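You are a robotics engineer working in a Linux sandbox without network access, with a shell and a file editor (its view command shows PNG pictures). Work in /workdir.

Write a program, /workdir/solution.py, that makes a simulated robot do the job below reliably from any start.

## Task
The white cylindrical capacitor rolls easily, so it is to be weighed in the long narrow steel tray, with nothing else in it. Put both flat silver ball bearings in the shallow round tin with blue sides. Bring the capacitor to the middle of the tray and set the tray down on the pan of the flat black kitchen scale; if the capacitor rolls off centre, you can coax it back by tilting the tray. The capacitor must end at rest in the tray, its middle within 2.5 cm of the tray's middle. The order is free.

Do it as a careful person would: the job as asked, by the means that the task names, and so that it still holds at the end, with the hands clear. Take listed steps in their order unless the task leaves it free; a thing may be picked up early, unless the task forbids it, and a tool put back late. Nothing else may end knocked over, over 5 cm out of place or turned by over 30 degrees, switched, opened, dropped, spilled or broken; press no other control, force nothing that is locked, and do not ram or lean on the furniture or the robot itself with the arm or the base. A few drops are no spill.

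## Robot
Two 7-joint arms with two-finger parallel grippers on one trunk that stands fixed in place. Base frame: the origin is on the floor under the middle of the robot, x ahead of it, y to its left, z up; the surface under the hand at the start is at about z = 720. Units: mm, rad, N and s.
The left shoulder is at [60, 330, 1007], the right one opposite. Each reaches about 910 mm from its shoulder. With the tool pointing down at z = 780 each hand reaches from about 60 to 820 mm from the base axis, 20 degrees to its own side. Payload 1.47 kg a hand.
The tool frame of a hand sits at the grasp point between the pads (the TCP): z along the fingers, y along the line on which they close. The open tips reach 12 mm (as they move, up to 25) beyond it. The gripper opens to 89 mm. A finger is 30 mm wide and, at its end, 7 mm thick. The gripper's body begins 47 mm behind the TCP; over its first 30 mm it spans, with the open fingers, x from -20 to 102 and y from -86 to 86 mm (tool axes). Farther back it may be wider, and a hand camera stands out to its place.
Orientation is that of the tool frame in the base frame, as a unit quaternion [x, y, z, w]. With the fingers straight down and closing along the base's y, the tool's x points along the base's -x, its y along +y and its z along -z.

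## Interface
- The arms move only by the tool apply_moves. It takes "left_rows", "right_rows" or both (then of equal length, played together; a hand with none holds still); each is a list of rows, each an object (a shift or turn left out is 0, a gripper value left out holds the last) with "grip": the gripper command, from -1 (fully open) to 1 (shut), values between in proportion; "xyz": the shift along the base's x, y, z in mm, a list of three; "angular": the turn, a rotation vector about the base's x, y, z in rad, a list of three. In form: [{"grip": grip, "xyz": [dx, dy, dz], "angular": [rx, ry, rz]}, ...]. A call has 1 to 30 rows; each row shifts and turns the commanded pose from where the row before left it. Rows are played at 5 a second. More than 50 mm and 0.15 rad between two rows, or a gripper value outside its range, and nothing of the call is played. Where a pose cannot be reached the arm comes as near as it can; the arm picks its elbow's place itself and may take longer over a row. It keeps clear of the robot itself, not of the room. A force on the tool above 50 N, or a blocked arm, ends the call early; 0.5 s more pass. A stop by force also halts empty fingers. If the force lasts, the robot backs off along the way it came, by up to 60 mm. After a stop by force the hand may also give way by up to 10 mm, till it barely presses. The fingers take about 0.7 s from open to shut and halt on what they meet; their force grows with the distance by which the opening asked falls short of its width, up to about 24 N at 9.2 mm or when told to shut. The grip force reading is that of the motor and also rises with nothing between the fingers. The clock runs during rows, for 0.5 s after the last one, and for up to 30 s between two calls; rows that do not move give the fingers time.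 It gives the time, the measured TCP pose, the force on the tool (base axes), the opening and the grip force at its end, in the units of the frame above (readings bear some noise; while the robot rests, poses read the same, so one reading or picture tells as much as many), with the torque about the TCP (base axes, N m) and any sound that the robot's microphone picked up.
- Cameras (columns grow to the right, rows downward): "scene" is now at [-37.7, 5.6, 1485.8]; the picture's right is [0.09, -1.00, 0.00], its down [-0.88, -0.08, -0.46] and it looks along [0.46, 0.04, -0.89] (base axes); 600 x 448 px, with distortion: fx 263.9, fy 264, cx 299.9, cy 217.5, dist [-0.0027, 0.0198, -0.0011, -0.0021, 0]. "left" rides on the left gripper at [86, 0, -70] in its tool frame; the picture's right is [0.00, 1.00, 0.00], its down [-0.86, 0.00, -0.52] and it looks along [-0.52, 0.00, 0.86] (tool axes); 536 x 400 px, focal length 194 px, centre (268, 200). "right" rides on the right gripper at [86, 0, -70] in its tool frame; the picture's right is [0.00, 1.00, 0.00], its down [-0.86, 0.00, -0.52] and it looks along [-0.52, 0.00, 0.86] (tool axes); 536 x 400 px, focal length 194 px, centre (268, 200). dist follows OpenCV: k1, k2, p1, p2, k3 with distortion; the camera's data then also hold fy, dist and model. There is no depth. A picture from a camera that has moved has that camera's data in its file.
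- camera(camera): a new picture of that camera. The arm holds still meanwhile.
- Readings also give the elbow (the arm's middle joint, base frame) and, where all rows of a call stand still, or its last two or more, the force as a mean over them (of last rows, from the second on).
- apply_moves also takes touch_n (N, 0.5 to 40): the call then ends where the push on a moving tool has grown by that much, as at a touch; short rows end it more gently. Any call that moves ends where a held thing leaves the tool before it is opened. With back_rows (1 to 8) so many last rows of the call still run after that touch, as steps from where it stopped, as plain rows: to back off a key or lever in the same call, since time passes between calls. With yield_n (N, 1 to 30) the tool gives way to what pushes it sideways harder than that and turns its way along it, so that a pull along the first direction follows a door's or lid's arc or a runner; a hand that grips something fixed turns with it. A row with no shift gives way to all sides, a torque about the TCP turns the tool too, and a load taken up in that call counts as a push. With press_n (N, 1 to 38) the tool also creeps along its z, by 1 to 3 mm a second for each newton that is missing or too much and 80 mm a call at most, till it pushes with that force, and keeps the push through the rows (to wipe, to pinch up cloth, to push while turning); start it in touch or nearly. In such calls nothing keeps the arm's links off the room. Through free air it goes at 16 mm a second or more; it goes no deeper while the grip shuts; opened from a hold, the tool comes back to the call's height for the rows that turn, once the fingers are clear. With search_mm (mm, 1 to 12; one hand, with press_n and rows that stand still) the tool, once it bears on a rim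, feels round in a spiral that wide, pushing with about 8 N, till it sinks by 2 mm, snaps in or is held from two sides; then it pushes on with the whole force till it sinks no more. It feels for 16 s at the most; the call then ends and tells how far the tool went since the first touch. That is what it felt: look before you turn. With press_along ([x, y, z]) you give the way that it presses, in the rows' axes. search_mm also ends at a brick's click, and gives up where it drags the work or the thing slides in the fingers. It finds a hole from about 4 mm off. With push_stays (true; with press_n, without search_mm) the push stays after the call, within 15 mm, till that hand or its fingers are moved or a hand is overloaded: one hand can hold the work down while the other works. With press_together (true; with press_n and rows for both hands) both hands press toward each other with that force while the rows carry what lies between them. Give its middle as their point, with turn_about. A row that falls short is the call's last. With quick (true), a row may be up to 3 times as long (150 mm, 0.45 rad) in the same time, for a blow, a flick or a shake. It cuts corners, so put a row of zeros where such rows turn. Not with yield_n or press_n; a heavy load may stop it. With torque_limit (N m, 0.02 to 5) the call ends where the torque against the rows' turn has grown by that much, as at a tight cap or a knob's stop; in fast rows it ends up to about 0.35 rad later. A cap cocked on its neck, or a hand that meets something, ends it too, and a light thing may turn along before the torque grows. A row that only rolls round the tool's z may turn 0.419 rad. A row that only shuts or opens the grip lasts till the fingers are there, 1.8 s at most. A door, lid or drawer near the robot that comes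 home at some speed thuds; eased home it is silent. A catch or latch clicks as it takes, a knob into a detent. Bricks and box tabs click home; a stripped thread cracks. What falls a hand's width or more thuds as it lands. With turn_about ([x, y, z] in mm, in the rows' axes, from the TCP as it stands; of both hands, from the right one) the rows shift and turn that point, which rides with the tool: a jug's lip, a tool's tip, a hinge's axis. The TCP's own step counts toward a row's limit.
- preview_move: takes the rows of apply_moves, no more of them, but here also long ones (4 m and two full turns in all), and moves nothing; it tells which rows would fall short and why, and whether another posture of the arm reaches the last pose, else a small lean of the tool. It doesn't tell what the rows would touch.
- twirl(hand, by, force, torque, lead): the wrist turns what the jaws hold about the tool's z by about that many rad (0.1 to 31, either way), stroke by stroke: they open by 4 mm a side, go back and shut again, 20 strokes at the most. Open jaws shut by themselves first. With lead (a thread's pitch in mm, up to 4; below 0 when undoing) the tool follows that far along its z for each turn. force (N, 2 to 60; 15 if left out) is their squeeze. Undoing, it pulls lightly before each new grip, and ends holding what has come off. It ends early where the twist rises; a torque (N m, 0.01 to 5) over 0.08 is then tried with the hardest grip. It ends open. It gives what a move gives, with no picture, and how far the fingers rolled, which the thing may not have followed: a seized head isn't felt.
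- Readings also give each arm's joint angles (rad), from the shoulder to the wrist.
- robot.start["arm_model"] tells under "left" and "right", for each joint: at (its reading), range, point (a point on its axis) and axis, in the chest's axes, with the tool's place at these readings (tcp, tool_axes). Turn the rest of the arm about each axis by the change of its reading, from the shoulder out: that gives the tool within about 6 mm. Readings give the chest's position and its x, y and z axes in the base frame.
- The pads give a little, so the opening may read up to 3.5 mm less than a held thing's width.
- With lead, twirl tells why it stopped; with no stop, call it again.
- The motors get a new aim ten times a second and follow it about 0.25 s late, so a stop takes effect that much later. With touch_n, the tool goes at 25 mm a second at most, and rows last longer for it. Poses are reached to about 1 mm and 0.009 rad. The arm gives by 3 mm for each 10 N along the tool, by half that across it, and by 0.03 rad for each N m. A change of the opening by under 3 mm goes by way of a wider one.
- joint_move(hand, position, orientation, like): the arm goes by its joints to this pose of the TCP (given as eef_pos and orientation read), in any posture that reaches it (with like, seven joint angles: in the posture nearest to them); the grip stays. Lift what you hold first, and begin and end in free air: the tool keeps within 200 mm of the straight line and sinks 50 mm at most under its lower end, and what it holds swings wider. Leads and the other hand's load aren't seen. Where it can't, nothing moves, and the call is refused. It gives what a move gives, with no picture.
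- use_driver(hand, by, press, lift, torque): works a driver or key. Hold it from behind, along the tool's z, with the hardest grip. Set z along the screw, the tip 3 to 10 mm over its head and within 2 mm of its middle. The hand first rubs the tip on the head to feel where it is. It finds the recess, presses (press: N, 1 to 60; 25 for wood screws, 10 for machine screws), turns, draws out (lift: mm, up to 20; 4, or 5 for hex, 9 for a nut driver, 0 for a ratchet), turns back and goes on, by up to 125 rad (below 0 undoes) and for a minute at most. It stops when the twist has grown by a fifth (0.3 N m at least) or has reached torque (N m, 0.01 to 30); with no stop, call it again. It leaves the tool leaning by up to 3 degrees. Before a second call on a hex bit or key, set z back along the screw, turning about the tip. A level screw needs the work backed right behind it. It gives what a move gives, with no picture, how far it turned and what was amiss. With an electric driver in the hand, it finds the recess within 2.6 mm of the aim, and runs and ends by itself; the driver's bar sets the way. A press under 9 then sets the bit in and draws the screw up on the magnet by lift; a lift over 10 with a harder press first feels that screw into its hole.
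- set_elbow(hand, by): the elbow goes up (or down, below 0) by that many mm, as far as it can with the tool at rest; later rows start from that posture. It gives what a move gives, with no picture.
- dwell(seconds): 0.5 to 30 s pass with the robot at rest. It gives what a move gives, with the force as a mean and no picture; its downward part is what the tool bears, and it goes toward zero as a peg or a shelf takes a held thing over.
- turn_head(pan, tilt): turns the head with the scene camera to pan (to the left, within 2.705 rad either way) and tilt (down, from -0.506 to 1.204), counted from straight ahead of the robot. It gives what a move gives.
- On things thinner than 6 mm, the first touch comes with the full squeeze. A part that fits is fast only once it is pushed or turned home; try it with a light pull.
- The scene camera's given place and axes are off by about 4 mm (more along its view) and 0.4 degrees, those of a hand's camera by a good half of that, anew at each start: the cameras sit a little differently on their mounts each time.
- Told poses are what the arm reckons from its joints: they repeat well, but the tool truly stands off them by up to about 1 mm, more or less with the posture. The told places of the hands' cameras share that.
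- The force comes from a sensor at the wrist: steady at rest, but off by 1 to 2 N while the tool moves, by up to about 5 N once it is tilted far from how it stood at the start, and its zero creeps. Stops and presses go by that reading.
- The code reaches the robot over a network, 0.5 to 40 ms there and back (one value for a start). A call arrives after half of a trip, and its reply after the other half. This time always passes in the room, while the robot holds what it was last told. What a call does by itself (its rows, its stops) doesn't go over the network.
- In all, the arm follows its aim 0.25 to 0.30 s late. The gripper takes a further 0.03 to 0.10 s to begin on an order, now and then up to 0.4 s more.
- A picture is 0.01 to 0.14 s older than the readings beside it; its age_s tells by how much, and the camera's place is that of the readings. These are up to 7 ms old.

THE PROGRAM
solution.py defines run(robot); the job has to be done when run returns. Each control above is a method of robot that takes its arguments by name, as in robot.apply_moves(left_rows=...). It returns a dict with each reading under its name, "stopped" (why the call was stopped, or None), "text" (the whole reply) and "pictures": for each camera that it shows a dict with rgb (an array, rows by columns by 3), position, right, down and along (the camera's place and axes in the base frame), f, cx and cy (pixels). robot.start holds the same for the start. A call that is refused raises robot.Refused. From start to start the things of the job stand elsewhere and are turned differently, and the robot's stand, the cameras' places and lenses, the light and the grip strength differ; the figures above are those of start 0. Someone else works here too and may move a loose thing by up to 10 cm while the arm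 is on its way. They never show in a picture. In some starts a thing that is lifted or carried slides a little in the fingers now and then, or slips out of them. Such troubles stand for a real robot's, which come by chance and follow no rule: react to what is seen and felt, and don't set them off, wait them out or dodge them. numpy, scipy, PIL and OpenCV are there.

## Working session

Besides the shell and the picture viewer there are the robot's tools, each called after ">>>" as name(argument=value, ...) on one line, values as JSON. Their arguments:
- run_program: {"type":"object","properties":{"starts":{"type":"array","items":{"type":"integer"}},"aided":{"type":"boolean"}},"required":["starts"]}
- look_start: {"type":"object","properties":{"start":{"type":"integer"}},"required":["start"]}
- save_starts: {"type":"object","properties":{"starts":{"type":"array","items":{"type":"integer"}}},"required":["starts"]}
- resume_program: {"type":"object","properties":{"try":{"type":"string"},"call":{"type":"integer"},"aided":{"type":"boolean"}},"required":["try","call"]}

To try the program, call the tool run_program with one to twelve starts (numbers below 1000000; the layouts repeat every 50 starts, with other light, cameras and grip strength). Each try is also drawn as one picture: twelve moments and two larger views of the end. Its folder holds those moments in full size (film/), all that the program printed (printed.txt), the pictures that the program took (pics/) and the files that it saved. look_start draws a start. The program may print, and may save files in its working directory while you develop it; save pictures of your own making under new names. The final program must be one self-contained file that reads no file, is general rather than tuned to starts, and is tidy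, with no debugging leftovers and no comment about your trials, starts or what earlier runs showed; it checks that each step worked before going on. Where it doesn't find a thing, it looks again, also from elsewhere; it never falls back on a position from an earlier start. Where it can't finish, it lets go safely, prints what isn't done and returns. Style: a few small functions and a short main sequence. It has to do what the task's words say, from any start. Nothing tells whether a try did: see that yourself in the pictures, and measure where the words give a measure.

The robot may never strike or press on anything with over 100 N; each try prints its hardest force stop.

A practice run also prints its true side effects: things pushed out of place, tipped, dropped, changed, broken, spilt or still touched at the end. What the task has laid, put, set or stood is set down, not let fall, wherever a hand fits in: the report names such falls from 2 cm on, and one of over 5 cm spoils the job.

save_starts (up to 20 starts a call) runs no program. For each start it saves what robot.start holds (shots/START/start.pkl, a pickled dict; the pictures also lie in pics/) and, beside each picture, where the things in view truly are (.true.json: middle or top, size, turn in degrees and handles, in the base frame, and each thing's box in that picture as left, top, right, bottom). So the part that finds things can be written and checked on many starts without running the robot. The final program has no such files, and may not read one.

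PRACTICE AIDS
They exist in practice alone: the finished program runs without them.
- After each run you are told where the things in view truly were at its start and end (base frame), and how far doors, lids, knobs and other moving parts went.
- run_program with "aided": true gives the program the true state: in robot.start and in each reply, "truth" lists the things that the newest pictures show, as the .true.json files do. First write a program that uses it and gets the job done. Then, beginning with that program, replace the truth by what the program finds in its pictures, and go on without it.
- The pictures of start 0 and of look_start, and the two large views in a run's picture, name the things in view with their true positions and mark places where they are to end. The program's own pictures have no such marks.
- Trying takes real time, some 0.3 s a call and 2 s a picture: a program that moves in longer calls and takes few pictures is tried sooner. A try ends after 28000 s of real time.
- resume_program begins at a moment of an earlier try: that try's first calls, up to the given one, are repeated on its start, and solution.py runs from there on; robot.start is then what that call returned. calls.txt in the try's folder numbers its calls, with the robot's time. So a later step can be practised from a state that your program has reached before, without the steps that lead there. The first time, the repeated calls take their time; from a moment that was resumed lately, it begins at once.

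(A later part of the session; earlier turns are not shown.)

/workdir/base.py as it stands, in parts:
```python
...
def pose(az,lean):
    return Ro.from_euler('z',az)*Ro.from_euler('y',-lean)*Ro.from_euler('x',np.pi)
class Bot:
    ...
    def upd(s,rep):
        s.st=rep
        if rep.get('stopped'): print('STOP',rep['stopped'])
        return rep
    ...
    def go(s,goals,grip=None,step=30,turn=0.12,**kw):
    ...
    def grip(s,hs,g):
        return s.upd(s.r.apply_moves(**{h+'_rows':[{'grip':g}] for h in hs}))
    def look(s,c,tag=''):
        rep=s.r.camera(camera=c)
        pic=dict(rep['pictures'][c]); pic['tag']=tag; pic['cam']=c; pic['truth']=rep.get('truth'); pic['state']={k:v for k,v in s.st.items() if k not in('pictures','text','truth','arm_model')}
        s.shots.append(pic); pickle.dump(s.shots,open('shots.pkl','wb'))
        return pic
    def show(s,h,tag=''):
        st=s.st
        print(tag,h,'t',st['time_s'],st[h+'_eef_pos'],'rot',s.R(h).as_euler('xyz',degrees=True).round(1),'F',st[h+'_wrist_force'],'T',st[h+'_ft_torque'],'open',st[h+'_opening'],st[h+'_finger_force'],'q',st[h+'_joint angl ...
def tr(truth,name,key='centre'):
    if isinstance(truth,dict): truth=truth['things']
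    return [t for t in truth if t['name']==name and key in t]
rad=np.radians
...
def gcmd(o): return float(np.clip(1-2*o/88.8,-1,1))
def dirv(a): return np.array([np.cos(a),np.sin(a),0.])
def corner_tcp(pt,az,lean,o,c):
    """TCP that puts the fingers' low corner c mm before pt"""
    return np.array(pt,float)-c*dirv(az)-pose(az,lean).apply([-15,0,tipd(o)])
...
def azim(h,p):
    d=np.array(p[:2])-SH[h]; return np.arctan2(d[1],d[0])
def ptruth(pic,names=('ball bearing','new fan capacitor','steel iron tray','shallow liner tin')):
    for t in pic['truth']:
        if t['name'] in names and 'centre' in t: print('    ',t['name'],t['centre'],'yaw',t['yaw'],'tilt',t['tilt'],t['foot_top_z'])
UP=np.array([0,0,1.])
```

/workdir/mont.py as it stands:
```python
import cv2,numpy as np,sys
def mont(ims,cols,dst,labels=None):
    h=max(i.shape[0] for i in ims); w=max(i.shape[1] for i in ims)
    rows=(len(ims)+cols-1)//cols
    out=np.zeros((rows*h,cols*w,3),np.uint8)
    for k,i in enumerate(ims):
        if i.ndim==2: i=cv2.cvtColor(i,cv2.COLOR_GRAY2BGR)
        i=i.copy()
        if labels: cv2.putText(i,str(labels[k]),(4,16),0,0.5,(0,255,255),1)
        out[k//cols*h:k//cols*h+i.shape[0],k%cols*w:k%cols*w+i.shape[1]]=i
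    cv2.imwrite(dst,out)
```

View /workdir/v/a.png

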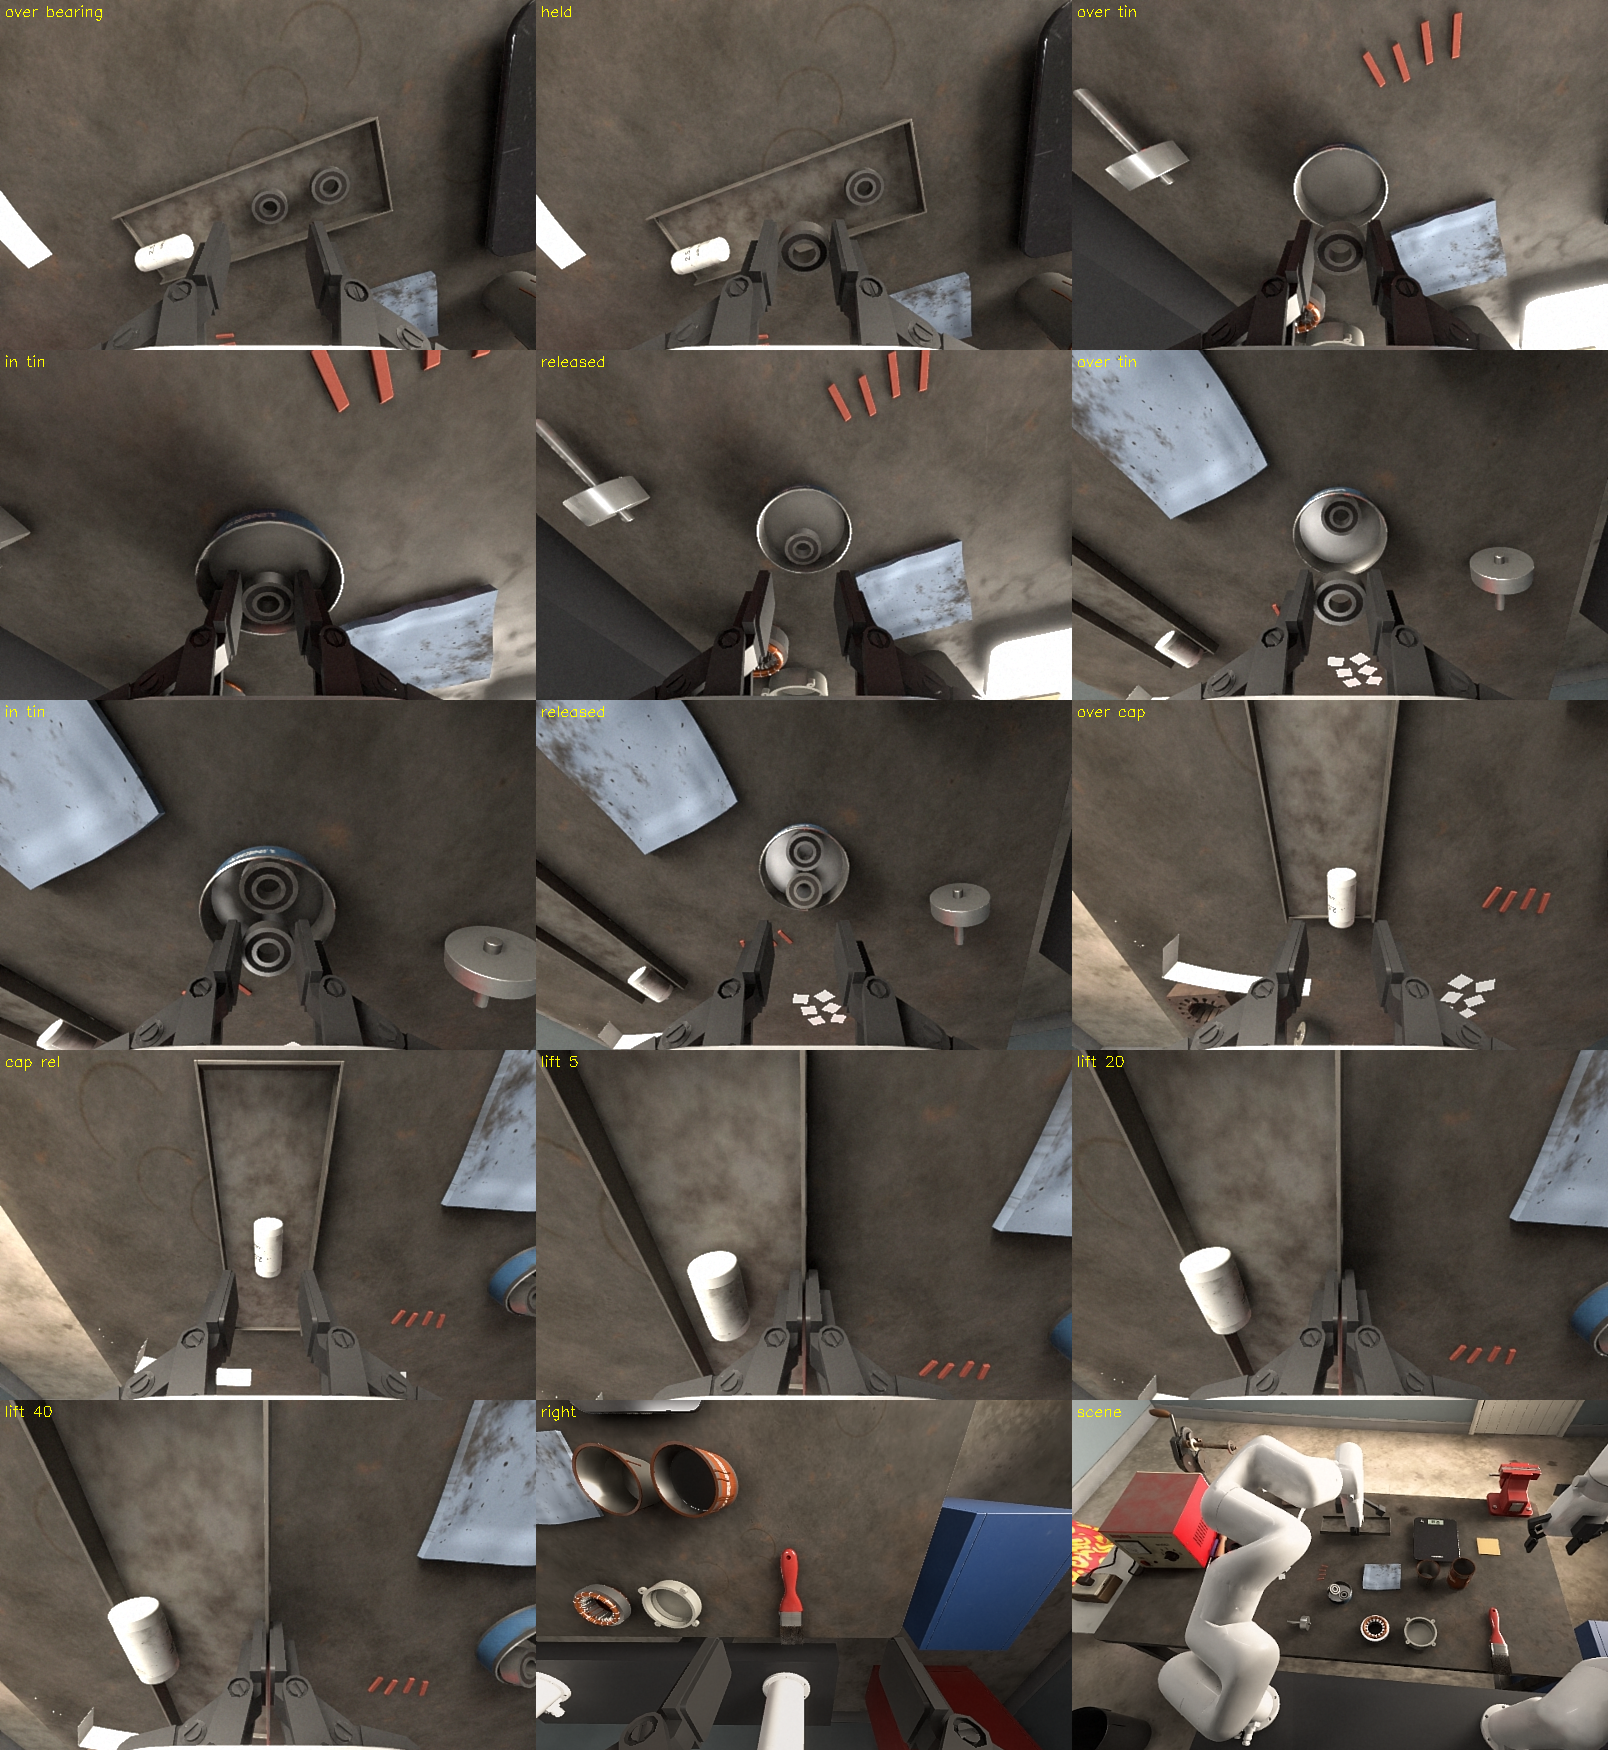

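```bash
cd /workdir; cat > e3.py <<'E'
def run(robot):
    b=Bot(robot); h='left'
    b.go({'left':([480,330,1000],pose(rad(-90),0)),'right':([480,-330,1000],pose(rad(90),0))})
    b.go({'left':([450,380,1000],pose(rad(0),0)),'right':([450,-380,1000],pose(rad(0),0))})
    T=b.look('scene','parked')['truth']
    tin=np.array(tr(T,'shallow liner tin')[0]['centre'])
    for k,t in enumerate(sorted(tr(T,'ball bearing'),key=lambda t:-t['centre'][1])[:1]):
        p=np.array(t['centre']); p[2]=723; az=azim(h,p); L=0
        q=corner_tcp(p,az,L,35,2.5)
        b.go({h:(q+70*UP,pose(az,L))},grip=gcmd(50))
        b.go({h:(q+10*UP,pose(az,L))}); b.go({h:(q+3.5*UP,pose(az,L))},step=3,touch_n=5); b.show(h,'down')
        b.grip([h],1); b.show(h,'shut'); held=b.R(h).inv().apply(p+4.5*UP-b.p(h))
        b.go({h:(q+70*UP,None)},step=15); b.show(h,'lifted'); ptruth(b.look(h,'held'))
        for a in rad([-90,-70,-50,-30,-10,10,30,60]):
            R=pose(a,0)
            def at(off,z): return np.array([*(tin-off*dirv(a))[:2],z+5.5])-R.apply(held)
            if a==rad(-90): b.go({h:(at(8,790),R)})
            b.go({h:(at(8,760),R)}); b.go({h:(at(8,726),R)},step=8); b.go({h:(at(23,726),R)},step=2)
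            pic=b.look(h,'in tin'); tin=np.array(tr(pic['truth'],'shallow liner tin')[0]['centre'])
            B=min([np.array(t['centre']) for t in tr(pic['truth'],'ball bearing')],key=lambda c:np.linalg.norm(c-tin))
            print(np.degrees(a),B,tin,np.linalg.norm((B-tin)[:2]),np.linalg.norm((b.p(h)+b.R(h).apply(held)-tin)[:2]))
            b.go({h:(at(8,726),R)},step=8); b.go({h:(at(8,760),R)})
        b.go({h:(at(8,724),R)},step=5); b.grip([h],gcmd(40)); b.go({h:(b.p(h)+70*UP,None)},step=10)
    # finger thickness against height: touch the tin from outside
    b.look(h,'end')
    b.go({'left':([550,100,900],pose(rad(-90),rad(80))),'right':([550,-130,930],pose(rad(90),rad(50)))},grip=gcmd(35))
    b.look('left','fingers'); b.look('right','fingers')
E
cat base.py e3.py > solution.py
```

```text
(no output)
```

>>> run_program(starts=[10], aided=true)

```text
start 10: the program ran to its end; ended at 83 s after 65 calls; force stops 0; side effects: none; picture: runs/005_start10/film.png
truly, at the start (base frame, mm): ball bearing middle [667.0, 73.0, 727.0], turned 80.0 degrees; shallow liner tin middle [448.0, 155.0, 731.0], turned -73.0 degrees; ball bearing middle [657.0, 14.0, 727.0], turned 80.0 degrees; new fan capacitor middle [680.0, 194.0, 734.0], turned 80.0 degrees; steel iron tray top [671.0, 93.0, 722.0], turned 80.0 degrees; steel iron tray middle [671.0, 93.0, 727.0], turned 80.0 degrees; kitchen scale pan top [702.0, -220.0, 738.0], turned 90.0 degrees; steel varnish cup middle [535.0, -180.0, 751.0], turned 90.0 degrees; insulation film square middle [545.0, 320.0, 720.0], its own corners [[550.0, 304.0, 720.0], [561.0, 324.0, 720.0], [540.0, 336.0, 720.0], [529.0, 316.0, 720.0]], 100% lying open; insulation film square middle [545.0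, 356.0, 720.0], its own corners [[554.0, 342.0, 720.0], [559.0, 365.0, 720.0], [536.0, 370.0, 720.0], [531.0, 348.0, 720.0]], 100% lying open; wiping rag middle [534.0, -27.0, 723.0], its own corners [[595.0, -91.0, 723.0], [584.0, 38.0, 723.0], [476.0, 35.0, 724.0], [487.0, -94.0, 723.0]], 100% lying open; insulation film square middle [507.0, 328.0, 720.0], its own corners [[522.0, 322.0, 720.0], [514.0, 343.0, 720.0], [492.0, 334.0, 720.0], [500.0, 313.0, 720.0]], 100% lying open; rewound round stator middle [320.0, -20.0, 738.0], turned 90.0 degrees; motor shell middle [320.0, -160.0, 734.0], turned 90.0 degrees; insulation film square middle [507.0, 364.0, 720.0], its own corners [[524.0, 362.0, 720.0], [509.0, 380.0, 720.0], [490.0, 366.0, 720.0], [505.0, 348.0, 720.0]], 100% lying open; fibre slot wedge middle [565.0, 185.0, 721.0], turned 80.0 degrees
truly, at the end (base frame, mm): ball bearing middle [426.0, 154.0, 729.0], turned 162.0 degrees; shallow liner tin middle [430.0, 160.0, 731.0], turned -73.0 degrees; ball bearing middle [657.0, 14.0, 727.0], turned 80.0 degrees; new fan capacitor middle [683.0, 193.0, 734.0], turned 80.0 degrees; steel iron tray top [671.0, 93.0, 722.0], turned 80.0 degrees; steel iron tray middle [671.0, 93.0, 727.0], turned 80.0 degrees; kitchen scale pan top [702.0, -220.0, 738.0], turned 90.0 degrees; steel varnish cup middle [535.0, -180.0, 751.0], turned 90.0 degrees; wiping rag middle [534.0, -27.0, 723.0], its own corners [[595.0, -91.0, 723.0], [584.0, 38.0, 723.0], [476.0, 35.0, 724.0], [487.0, -94.0, 723.0]], 100% lying open; open varnish tin middle [535.0, -290.0, 763.0], turned 90.0 degrees; kitchen scale middle [720.0, -220.0, 729.0], turned 90.0 degrees; insulation film square middle [545.0, 320.0, 720.0], its own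 corners [[550.0, 304.0, 720.0], [561.0, 324.0, 720.0], [540.0, 336.0, 720.0], [529.0, 316.0, 720.0]], 100% lying open; insulation film square middle [507.0, 328.0, 720.0], its own corners [[522.0, 322.0, 720.0], [514.0, 343.0, 720.0], [492.0, 334.0, 720.0], [500.0, 313.0, 720.0]], 100% lying open; fan rotor middle [320.0, 219.0, 743.0], turned 90.0 degrees; motor shell middle [320.0, -160.0, 734.0], turned 90.0 degrees; rewound round stator middle [320.0, -20.0, 738.0], turned 90.0 degrees
truly, parts that move: kitchen scale tare button slides from 0 (shut) to 2 (open) mm: -0 at the start, -0 to -0 on the way, -0 at the end
down left t 12.7 [678.6, 68.1, 751.5] rot [179.8  -0.4 -22.8] F [0.1, -0.1, -0.2] T [0.0, 0.0, 0.0] open 49.9 0.1 q [0.689, 1.019, -0.463, 1.213, 0.469, 1.005, -0.229] elb [285.8, 173.9, 1121.0]
shut left t 13.6 [678.7, 68.4, 751.5] rot [179.8  -0.4 -22.8] F [0.2, -0.3, -0.2] T [0.03, 0.03, 0.0] open 34.4 28.3 q [0.689, 1.018, -0.463, 1.215, 0.469, 1.005, -0.229] elb [285.8, 173.9, 1121.0]
lifted left t 15.2 [678.2, 68.5, 817.1] rot [179.8  -0.4 -22.8] F [0.1, -0.2, -0.8] T [0.01, 0.0, 0.01] open 34.4 27.7 q [0.695, 0.916, -0.48, 1.199, 0.424, 1.115, -0.206] elb [276.0, 181.9, 1148.9]
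     ball bearing [667.0, 73.0, 793.0] yaw 80.0 tilt 0 [788.0, 799.0]
     shallow liner tin [448.0, 155.0, 731.0] yaw -73.0 tilt 0 [720.0, 742.0]
     ball bearing [657.0, 14.0, 727.0] yaw 80.0 tilt 0 [722.0, 733.0]
     new fan capacitor [683.0, 193.0, 734.0] yaw 80.0 tilt 15 [719.0, 749.0]
     steel iron tray [671.0, 93.0, 727.0] yaw 80.0 tilt 0 [720.0, 734.0]
-90.0 [448. 178. 732.] [448. 159. 731.] 19.0 18.962890742083772
-70.0 [441. 179. 732.] [447. 161. 731.] 18.973665961010276 19.482019799068517
-50.0 [433. 178. 733.] [445. 163. 731.] 19.209372712298546 19.868181737826482
-29.999999999999996 [426. 174. 732.] [442. 165. 731.] 18.35755975068582 18.871426444889856
-10.0 [420. 169. 732.] [439. 166. 731.] 19.235384061671343 19.738268709200643
10.0 [416. 163. 732.] [435. 165. 731.] 19.1049731745428 19.189452501340924
29.999999999999996 [414. 154. 732.] [431. 163. 731.] 19.235384061671343 19.509625288856956
59.99999999999999 [420. 143. 733.] [430. 160. 731.] 19.72308292331602 20.046220160454983
```

```bash
cd /workdir; python3 -c "
import pickle,cv2
from mont import *
S=pickle.load(open('runs/005_start10/shots.pkl','rb'))
z=lambda i,x0,y0,x1,y1,k: cv2.resize(S[i]['rgb'][y0:y1,x0:x1,::-1],None,fx=k,fy=k,interpolation=cv2.INTER_CUBIC)
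mont([z(-1,130,60,400,330,3),z(-2,130,60,400,330,3),z(3,150,130,400,350,3)],2,'v/a.png')
"
```

```text
(no output)
```

View /workdir/v/a.png

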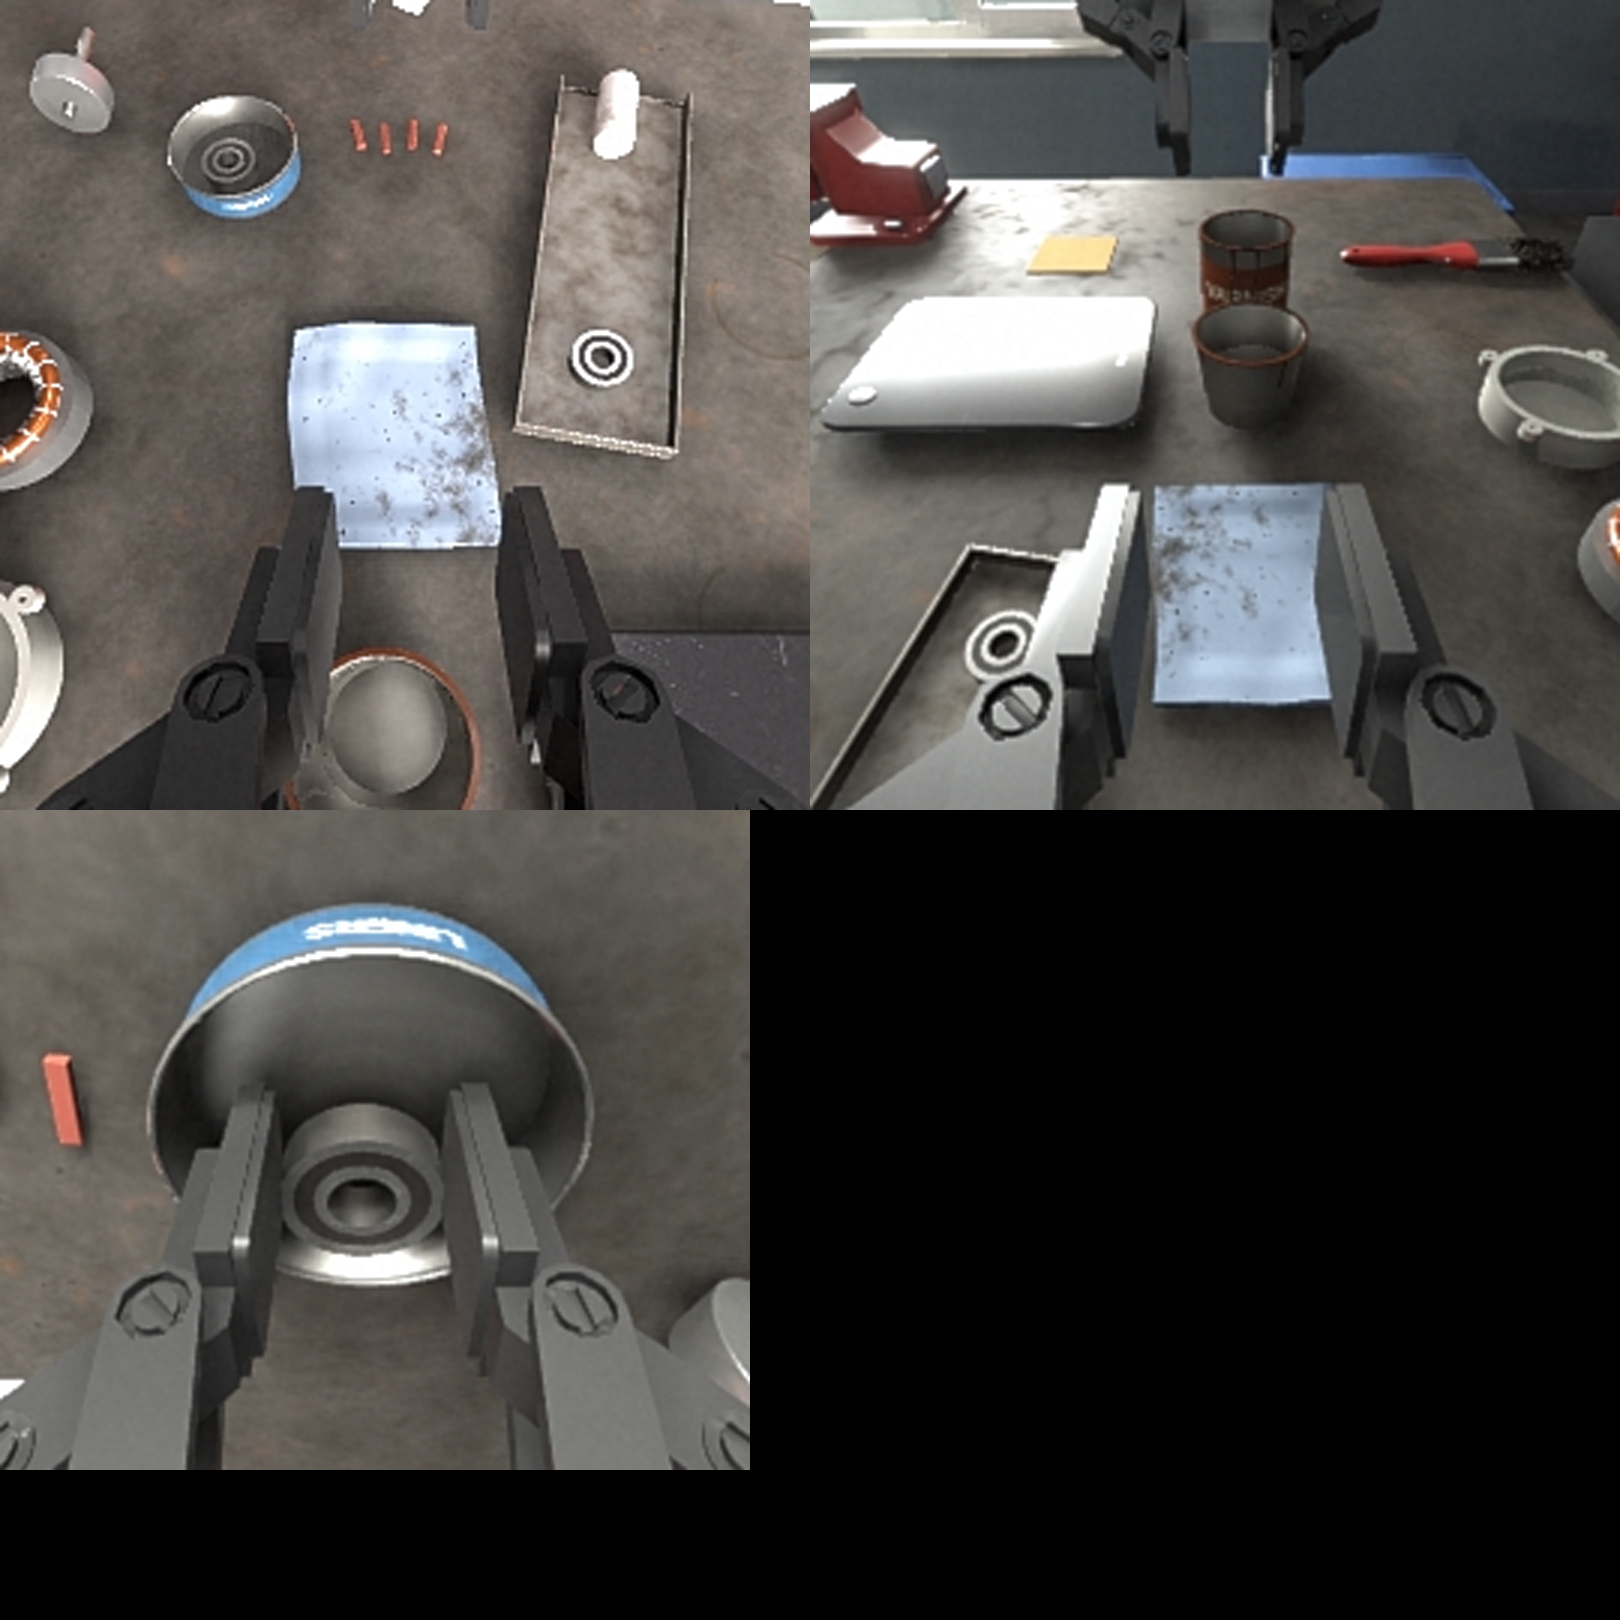

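```bash
cd /workdir; cat > e4.py <<'E'
def P(az,L,r): return Ro.from_euler('ZXY',[az,r,-L])*Ro.from_euler('x',np.pi)
def run(robot):
    b=Bot(robot); h='left'
    b.go({'left':([480,330,1000],pose(rad(-90),0)),'right':([480,-330,1000],pose(rad(90),0))})
    b.go({'left':([600,200,900],pose(rad(-90),0)),'right':([450,-380,1000],pose(rad(0),0))})
    T=b.look('scene','parked')['truth']
    for L,r,c in [(0,0,15),(0,5,15),(0,9,15),(15,0,12),(15,5,12),(25,0,8),(25,5,8),(25,9,8),(32,5,5),(0,5,30),(25,5,20)]:
        tray=tr(T,'steel iron tray')[0]; az=rad(tray['yaw']-180)
        p=np.array(tray['centre'])+44*dirv(rad(tray['yaw']+90)); p[2]=723.5
        R=P(az,rad(L),rad(r)); q=p-c*dirv(az)-R.apply([-15,0,25])
        b.go({h:(q+40*UP,R)},grip=gcmd(14)); b.go({h:(q+10*UP,R)});b.go({h:(q-3*UP,R)},step=3,touch_n=4); q=b.p(h)+UP*1; b.go({h:(q,R)}); b.grip([h],1)
        print('---',L,r,c,'corner',(b.p(h)+b.R(h).apply([-15,0,25])).round(1))
        ptruth(b.look(h,'shut'),['steel iron tray','new fan capacitor'])
        b.go({h:(q+30*UP,R)},step=3); b.upd(robot.dwell(seconds=3)); print(b.st['left_wrist_force'],b.st['left_ft_torque'],b.st['left_opening'],b.st['left_finger_force'])
        ptruth(b.look(h,f'lift {L} {r} {c}'),['steel iron tray','new fan capacitor'])
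        b.go({h:(q-1*UP,R)},step=3); b.grip([h],gcmd(10)); b.go({h:(q+70*UP,R)},step=8); T=b.look(h,'end')['truth']
        ptruth({'truth':T},['steel iron tray','new fan capacitor'])
E
cat base.py e4.py > solution.py
```

```text
(no output)
```

>>> run_program(starts=[12], aided=true)

```text
start 12: the program ran to its end; ended at 212 s after 146 calls; force stops 0; side effects: none; picture: runs/006_start12/film.png
truly, at the start (base frame, mm): ball bearing middle [720.0, 100.0, 727.0], turned 90.0 degrees; shallow liner tin middle [467.0, 158.0, 731.0], turned 76.0 degrees; ball bearing middle [720.0, 40.0, 727.0], turned 90.0 degrees; new fan capacitor middle [711.0, 221.0, 734.0], turned 90.0 degrees; steel iron tray top [720.0, 120.0, 722.0], turned 90.0 degrees; steel iron tray middle [720.0, 120.0, 727.0], turned 90.0 degrees; kitchen scale pan top [702.0, -170.0, 738.0], turned 90.0 degrees; steel varnish cup middle [535.0, -130.0, 751.0], turned 90.0 degrees; open varnish tin middle [535.0, -240.0, 763.0], turned 90.0 degrees; fan rotor middle [320.0, 269.0, 743.0], turned 90.0 degrees; motor shell middle [320.0, -110.0, 734.0], turned 90.0 degrees; fibre slot wedge middle [508.0, 239.0, 721.0], turned 104.0 degrees; fibre slot wedge middle [527.0, 235.0, 721.0], turned 96.0 degrees; insulation film square middle [507.0, 378.0, 720.0], its own corners [[522.0, 372.0, 720.0], [514.0, 393.0, 720.0], [492.0, 385.0, 720.0], [500.0, 363.0, 720.0]], 100% lying open; insulation film square middle [545.0, 370.0, 720.0], its own corners [[550.0, 354.0, 720.0], [561.0, 374.0, 720.0], [540.0, 386.0, 720.0], [529.0, 366.0, 720.0]], 100% lying open; insulation film square middle [507.0, 414.0, 720.0], its own corners [[523.0, 413.0, 720.0], [509.0,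 431.0, 720.0], [490.0, 416.0, 720.0], [504.0, 398.0, 720.0]], 100% lying open
truly, at the end (base frame, mm): ball bearing middle [717.0, 92.0, 727.0], turned 85.0 degrees; shallow liner tin middle [467.0, 158.0, 731.0], turned 76.0 degrees; ball bearing middle [711.0, 32.0, 727.0], turned 85.0 degrees; new fan capacitor middle [698.0, 215.0, 735.0], turned 85.0 degrees; steel iron tray top [718.0, 112.0, 722.0], turned 85.0 degrees; steel iron tray middle [718.0, 112.0, 727.0], turned 85.0 degrees; kitchen scale pan top [702.0, -170.0, 738.0], turned 90.0 degrees; fibre slot wedge middle [565.0, 235.0, 721.0], turned 80.0 degrees; fibre slot wedge middle [546.0, 239.0, 721.0], turned 88.0 degrees; wiping rag middle [534.0, 23.0, 723.0], its own corners [[595.0, -40.0, 723.0], [584.0, 88.0, 723.0], [476.0, 85.0, 724.0], [487.0, -43.0, 723.0]], 100% lying open; fibre slot wedge middle [527.0, 235.0, 721.0], turned 96.0 degrees; fibre slot wedge middle [508.0, 239.0, 721.0], turned 104.0 degrees; insulation film square middle [545.0, 370.0, 720.0], its own corners [[550.0, 354.0, 720.0], [561.0, 374.0, 720.0], [540.0, 386.0, 720.0], [529.0, 366.0, 720.0]], 100% lying open; open varnish tin middle [535.0, -240.0, 763.0], turned 90.0 degrees; insulation film strip middle [852.0, 355.0, 732.0], its own corners [[899.0, 299.0, 720.0], [752.0, 372.0, 720.0], [752.0, 372.0, 744.0], [899.0, 299.0, 744.0]], 15% lying open; paint brush middle [320.0, -350.0, 728.0], turned -180.0 degrees
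truly, parts that move: kitchen scale tare button slides from 0 (shut) to 2 (open) mm: -0 at the start, -0 to -0 on the way, -0 at the end
aw 88.0 tilt 2 [750.0, 769.0]
     new fan capacitor [706.0, 215.0, 735.0] yaw 88.0 tilt 50 [717.0, 752.0]
     steel iron tray [721.0, 113.0, 727.0] yaw 88.0 tilt 0 [720.0, 734.0]
STOP stopped in row 5 (left hand): the force on the tool changed by as much as was asked; the commanded pose now lies on the row's line, as far along as the tool got
--- 25 9 8 corner [676.4 123.3 723. ]
     new fan capacitor [705.0, 215.0, 735.0] yaw 88.0 tilt 45 [717.0, 752.0]
     steel iron tray [719.0, 114.0, 727.0] yaw 88.0 tilt 0 [720.0, 734.0]
[0.2, 0.1, -4.9] [0.06, 0.27, 0.0] 3.2 25.4
     new fan capacitor [694.0, 214.0, 764.0] yaw 87.0 tilt 106 [748.0, 779.0]
     steel iron tray [719.0, 111.0, 757.0] yaw 87.0 tilt 1 [748.0, 765.0]
     new fan capacitor [694.0, 215.0, 734.0] yaw 87.0 tilt 105 [719.0, 749.0]
     steel iron tray [719.0, 113.0, 727.0] yaw 87.0 tilt 0 [720.0, 734.0]
--- 32 5 5 corner [674.7 119.8 721.6]
     new fan capacitor [693.0, 215.0, 735.0] yaw 87.0 tilt 107 [719.0, 750.0]
     steel iron tray [718.0, 113.0, 729.0] yaw 87.0 tilt 2 [720.0, 737.0]
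[0.5, 0.1, -4.7] [0.08, 0.32, -0.04] 2.5 24.4
     new fan capacitor [695.0, 215.0, 765.0] yaw 86.0 tilt 108 [749.0, 781.0]
     steel iron tray [718.0, 112.0, 759.0] yaw 86.0 tilt 3 [749.0, 768.0]
     new fan capacitor [718.0, 213.0, 735.0] yaw 86.0 tilt 0 [722.0, 747.0]
     steel iron tray [718.0, 112.0, 727.0] yaw 86.0 tilt 0 [720.0, 734.0]
--- 0 5 30 corner [675.9 144.7 721.4]
     new fan capacitor [717.0, 213.0, 735.0] yaw 86.0 tilt 2 [722.0, 748.0]
     steel iron tray [717.0, 112.0, 727.0] yaw 86.0 tilt 0 [720.0, 734.0]
[-0.1, -0.3, -4.6] [0.16, 0.24, 0.01] 2.5 25.1
     new fan capacitor [693.0, 215.0, 764.0] yaw 86.0 tilt 106 [749.0, 780.0]
     steel iron tray [717.0, 113.0, 758.0] yaw 86.0 tilt 1 [750.0, 765.0]
     new fan capacitor [695.0, 215.0, 734.0] yaw 86.0 tilt 105 [719.0, 749.0]
     steel iron tray [718.0, 112.0, 727.0] yaw 86.0 tilt 0 [720.0, 734.0]
--- 25 5 20 corner [675.9 134.8 721.4]
     new fan capacitor [695.0, 215.0, 735.0] yaw 86.0 tilt 106 [719.0, 750.0]
     steel iron tray [718.0, 112.0, 727.0] yaw 86.0 tilt 0 [720.0, 735.0]
[0.5, 0.0, -4.8] [0.16, 0.3, -0.03] 2.5 25.0
     new fan capacitor [696.0, 215.0, 765.0] yaw 85.0 tilt 107 [749.0, 780.0]
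     steel iron tray [717.0, 112.0, 759.0] yaw 85.0 tilt 2 [750.0, 768.0]
     new fan capacitor [698.0, 215.0, 735.0] yaw 85.0 tilt 98 [720.0, 749.0]
     steel iron tray [718.0, 112.0, 727.0] yaw 85.0 tilt 0 [720.0, 734.0]
```

```bash
cd /workdir; grep -v STOP runs/006_start12/printed.txt | cut -c1-150
```

```text
--- 0 0 15 corner [676.4 135.7 721.5]
     new fan capacitor [708.0, 221.0, 734.0] yaw 90.0 tilt 15 [719.0, 749.0]
     steel iron tray [720.0, 120.0, 727.0] yaw 90.0 tilt 0 [720.0, 734.0]
[0.1, 0.0, -5.0] [0.04, 0.25, 0.01] 2.5 24.5
     new fan capacitor [751.0, 221.0, 763.0] yaw 90.0 tilt 176 [749.0, 776.0]
     steel iron tray [720.0, 120.0, 756.0] yaw 90.0 tilt 3 [747.0, 766.0]
     new fan capacitor [722.0, 220.0, 735.0] yaw 90.0 tilt 48 [717.0, 752.0]
     steel iron tray [720.0, 119.0, 727.0] yaw 90.0 tilt 0 [720.0, 734.0]
--- 0 5 15 corner [676.6 133.3 722.5]
     new fan capacitor [722.0, 220.0, 735.0] yaw 90.0 tilt 49 [717.0, 752.0]
     steel iron tray [720.0, 119.0, 727.0] yaw 90.0 tilt 0 [720.0, 734.0]
[-0.2, -0.2, -5.0] [0.05, 0.2, 0.01] 2.5 24.7
     new fan capacitor [689.0, 221.0, 764.0] yaw 90.0 tilt 99 [750.0, 779.0]
     steel iron tray [719.0, 120.0, 757.0] yaw 90.0 tilt 1 [749.0, 765.0]
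     new fan capacitor [690.0, 220.0, 734.0] yaw 90.0 tilt 99 [720.0, 749.0]
     steel iron tray [721.0, 119.0, 727.0] yaw 90.0 tilt 0 [720.0, 734.0]
--- 0 9 15 corner [677.  133.2 723.5]
     new fan capacitor [689.0, 220.0, 735.0] yaw 90.0 tilt 98 [720.0, 749.0]
     steel iron tray [720.0, 119.0, 727.0] yaw 90.0 tilt 0 [720.0, 734.0]
[-0.6, 0.0, -4.9] [0.02, 0.17, -0.01] 3.2 26.1
     new fan capacitor [689.0, 220.0, 764.0] yaw 90.0 tilt 99 [750.0, 779.0]
     steel iron tray [720.0, 119.0, 757.0] yaw 90.0 tilt 1 [749.0, 764.0]
     new fan capacitor [691.0, 219.0, 734.0] yaw 90.0 tilt 99 [720.0, 749.0]
     steel iron tray [721.0, 118.0, 727.0] yaw 90.0 tilt 0 [720.0, 734.0]
--- 15 0 12 corner [676.5 129.9 721.7]
     new fan capacitor [690.0, 219.0, 734.0] yaw 90.0 tilt 101 [720.0, 749.0]
     steel iron tray [721.0, 118.0, 727.0] yaw 90.0 tilt 0 [720.0, 734.0]
[0.4, 0.2, -4.9] [0.03, 0.28, -0.01] 2.5 25.1
     new fan capacitor [692.0, 218.0, 763.0] yaw 90.0 tilt 97 [749.0, 776.0]
     steel iron tray [721.0, 117.0, 753.0] yaw 90.0 tilt 4 [742.0, 763.0]
     new fan capacitor [692.0, 218.0, 734.0] yaw 90.0 tilt 105 [719.0, 749.0]
     steel iron tray [722.0, 116.0, 727.0] yaw 90.0 tilt 0 [720.0, 734.0]
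--- 15 5 12 corner [677.  128.3 721.9]
     new fan capacitor [706.0, 218.0, 735.0] yaw 90.0 tilt 38 [717.0, 752.0]
     steel iron tray [721.0, 117.0, 727.0] yaw 90.0 tilt 0 [720.0, 734.0]
[0.0, -0.1, -4.8] [0.07, 0.25, 0.0] 2.5 24.8
     new fan capacitor [695.0, 217.0, 765.0] yaw 89.0 tilt 88 [752.0, 778.0]
     steel iron tray [720.0, 115.0, 757.0] yaw 89.0 tilt 1 [749.0, 766.0]
     new fan capacitor [696.0, 216.0, 735.0] yaw 89.0 tilt 92 [722.0, 747.0]
     steel iron tray [721.0, 115.0, 727.0] yaw 89.0 tilt 0 [720.0, 734.0]
--- 25 0 8 corner [676.7 124.1 723.1]
     new fan capacitor [696.0, 216.0, 735.0] yaw 89.0 tilt 89 [722.0, 747.0]
     steel iron tray [721.0, 115.0, 727.0] yaw 89.0 tilt 0 [720.0, 734.0]
[0.5, 0.3, -4.8] [0.05, 0.3, -0.02] 3.2 25.3
     new fan capacitor [756.0, 213.0, 754.0] yaw 88.0 tilt 172 [739.0, 768.0]
     steel iron tray [721.0, 114.0, 749.0] yaw 88.0 tilt 9 [734.0, 765.0]
     new fan capacitor [741.0, 215.0, 735.0] yaw 89.0 tilt 115 [718.0, 751.0]
     steel iron tray [722.0, 114.0, 727.0] yaw 89.0 tilt 0 [720.0, 734.0]
--- 25 5 8 corner [678.  123.1 721.5]
     new fan capacitor [713.0, 215.0, 736.0] yaw 89.0 tilt 11 [721.0, 750.0]
     steel iron tray [721.0, 114.0, 729.0] yaw 89.0 tilt 2 [720.0, 737.0]
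[0.5, 0.0, -4.8] [0.09, 0.32, -0.02] 2.5 24.6
     new fan capacitor [694.0, 215.0, 766.0] yaw 88.0 tilt 107 [750.0, 782.0]
     steel iron tray [721.0, 114.0, 759.0] yaw 88.0 tilt 2 [750.0, 769.0]
     new fan capacitor [706.0, 215.0, 735.0] yaw 88.0 tilt 50 [717.0, 752.0]
     steel iron tray [721.0, 113.0, 727.0] yaw 88.0 tilt 0 [720.0, 734.0]
--- 25 9 8 corner [676.4 123.3 723. ]
     new fan capacitor [705.0, 215.0, 735.0] yaw 88.0 tilt 45 [717.0, 752.0]
     steel iron tray [719.0, 114.0, 727.0] yaw 88.0 tilt 0 [720.0, 734.0]
[0.2, 0.1, -4.9] [0.06, 0.27, 0.0] 3.2 25.4
     new fan capacitor [694.0, 214.0, 764.0] yaw 87.0 tilt 106 [748.0, 779.0]
     steel iron tray [719.0, 111.0, 757.0] yaw 87.0 tilt 1 [748.0, 765.0]
     new fan capacitor [694.0, 215.0, 734.0] yaw 87.0 tilt 105 [719.0, 749.0]
     steel iron tray [719.0, 113.0, 727.0] yaw 87.0 tilt 0 [720.0, 734.0]
--- 32 5 5 corner [674.7 119.8 721.6]
     new fan capacitor [693.0, 215.0, 735.0] yaw 87.0 tilt 107 [719.0, 750.0]
     steel iron tray [718.0, 113.0, 729.0] yaw 87.0 tilt 2 [720.0, 737.0]
[0.5, 0.1, -4.7] [0.08, 0.32, -0.04] 2.5 24.4
     new fan capacitor [695.0, 215.0, 765.0] yaw 86.0 tilt 108 [749.0, 781.0]
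     steel iron tray [718.0, 112.0, 759.0] yaw 86.0 tilt 3 [749.0, 768.0]
     new fan capacitor [718.0, 213.0, 735.0] yaw 86.0 tilt 0 [722.0, 747.0]
     steel iron tray [718.0, 112.0, 727.0] yaw 86.0 tilt 0 [720.0, 734.0]
--- 0 5 30 corner [675.9 144.7 721.4]
     new fan capacitor [717.0, 213.0, 735.0] yaw 86.0 tilt 2 [722.0, 748.0]
     steel iron tray [717.0, 112.0, 727.0] yaw 86.0 tilt 0 [720.0, 734.0]
[-0.1, -0.3, -4.6] [0.16, 0.24, 0.01] 2.5 25.1
     new fan capacitor [693.0, 215.0, 764.0] yaw 86.0 tilt 106 [749.0, 780.0]
     steel iron tray [717.0, 113.0, 758.0] yaw 86.0 tilt 1 [750.0, 765.0]
     new fan capacitor [695.0, 215.0, 734.0] yaw 86.0 tilt 105 [719.0, 749.0]
     steel iron tray [718.0, 112.0, 727.0] yaw 86.0 tilt 0 [720.0, 734.0]
--- 25 5 20 corner [675.9 134.8 721.4]
     new fan capacitor [695.0, 215.0, 735.0] yaw 86.0 tilt 106 [719.0, 750.0]
     steel iron tray [718.0, 112.0, 727.0] yaw 86.0 tilt 0 [720.0, 735.0]
[0.5, 0.0, -4.8] [0.16, 0.3, -0.03] 2.5 25.0
     new fan capacitor [696.0, 215.0, 765.0] yaw 85.0 tilt 107 [749.0, 780.0]
     steel iron tray [717.0, 112.0, 759.0] yaw 85.0 tilt 2 [750.0, 768.0]
     new fan capacitor [698.0, 215.0, 735.0] yaw 85.0 tilt 98 [720.0, 749.0]
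     steel iron tray [718.0, 112.0, 727.0] yaw 85.0 tilt 0 [720.0, 734.0]
```

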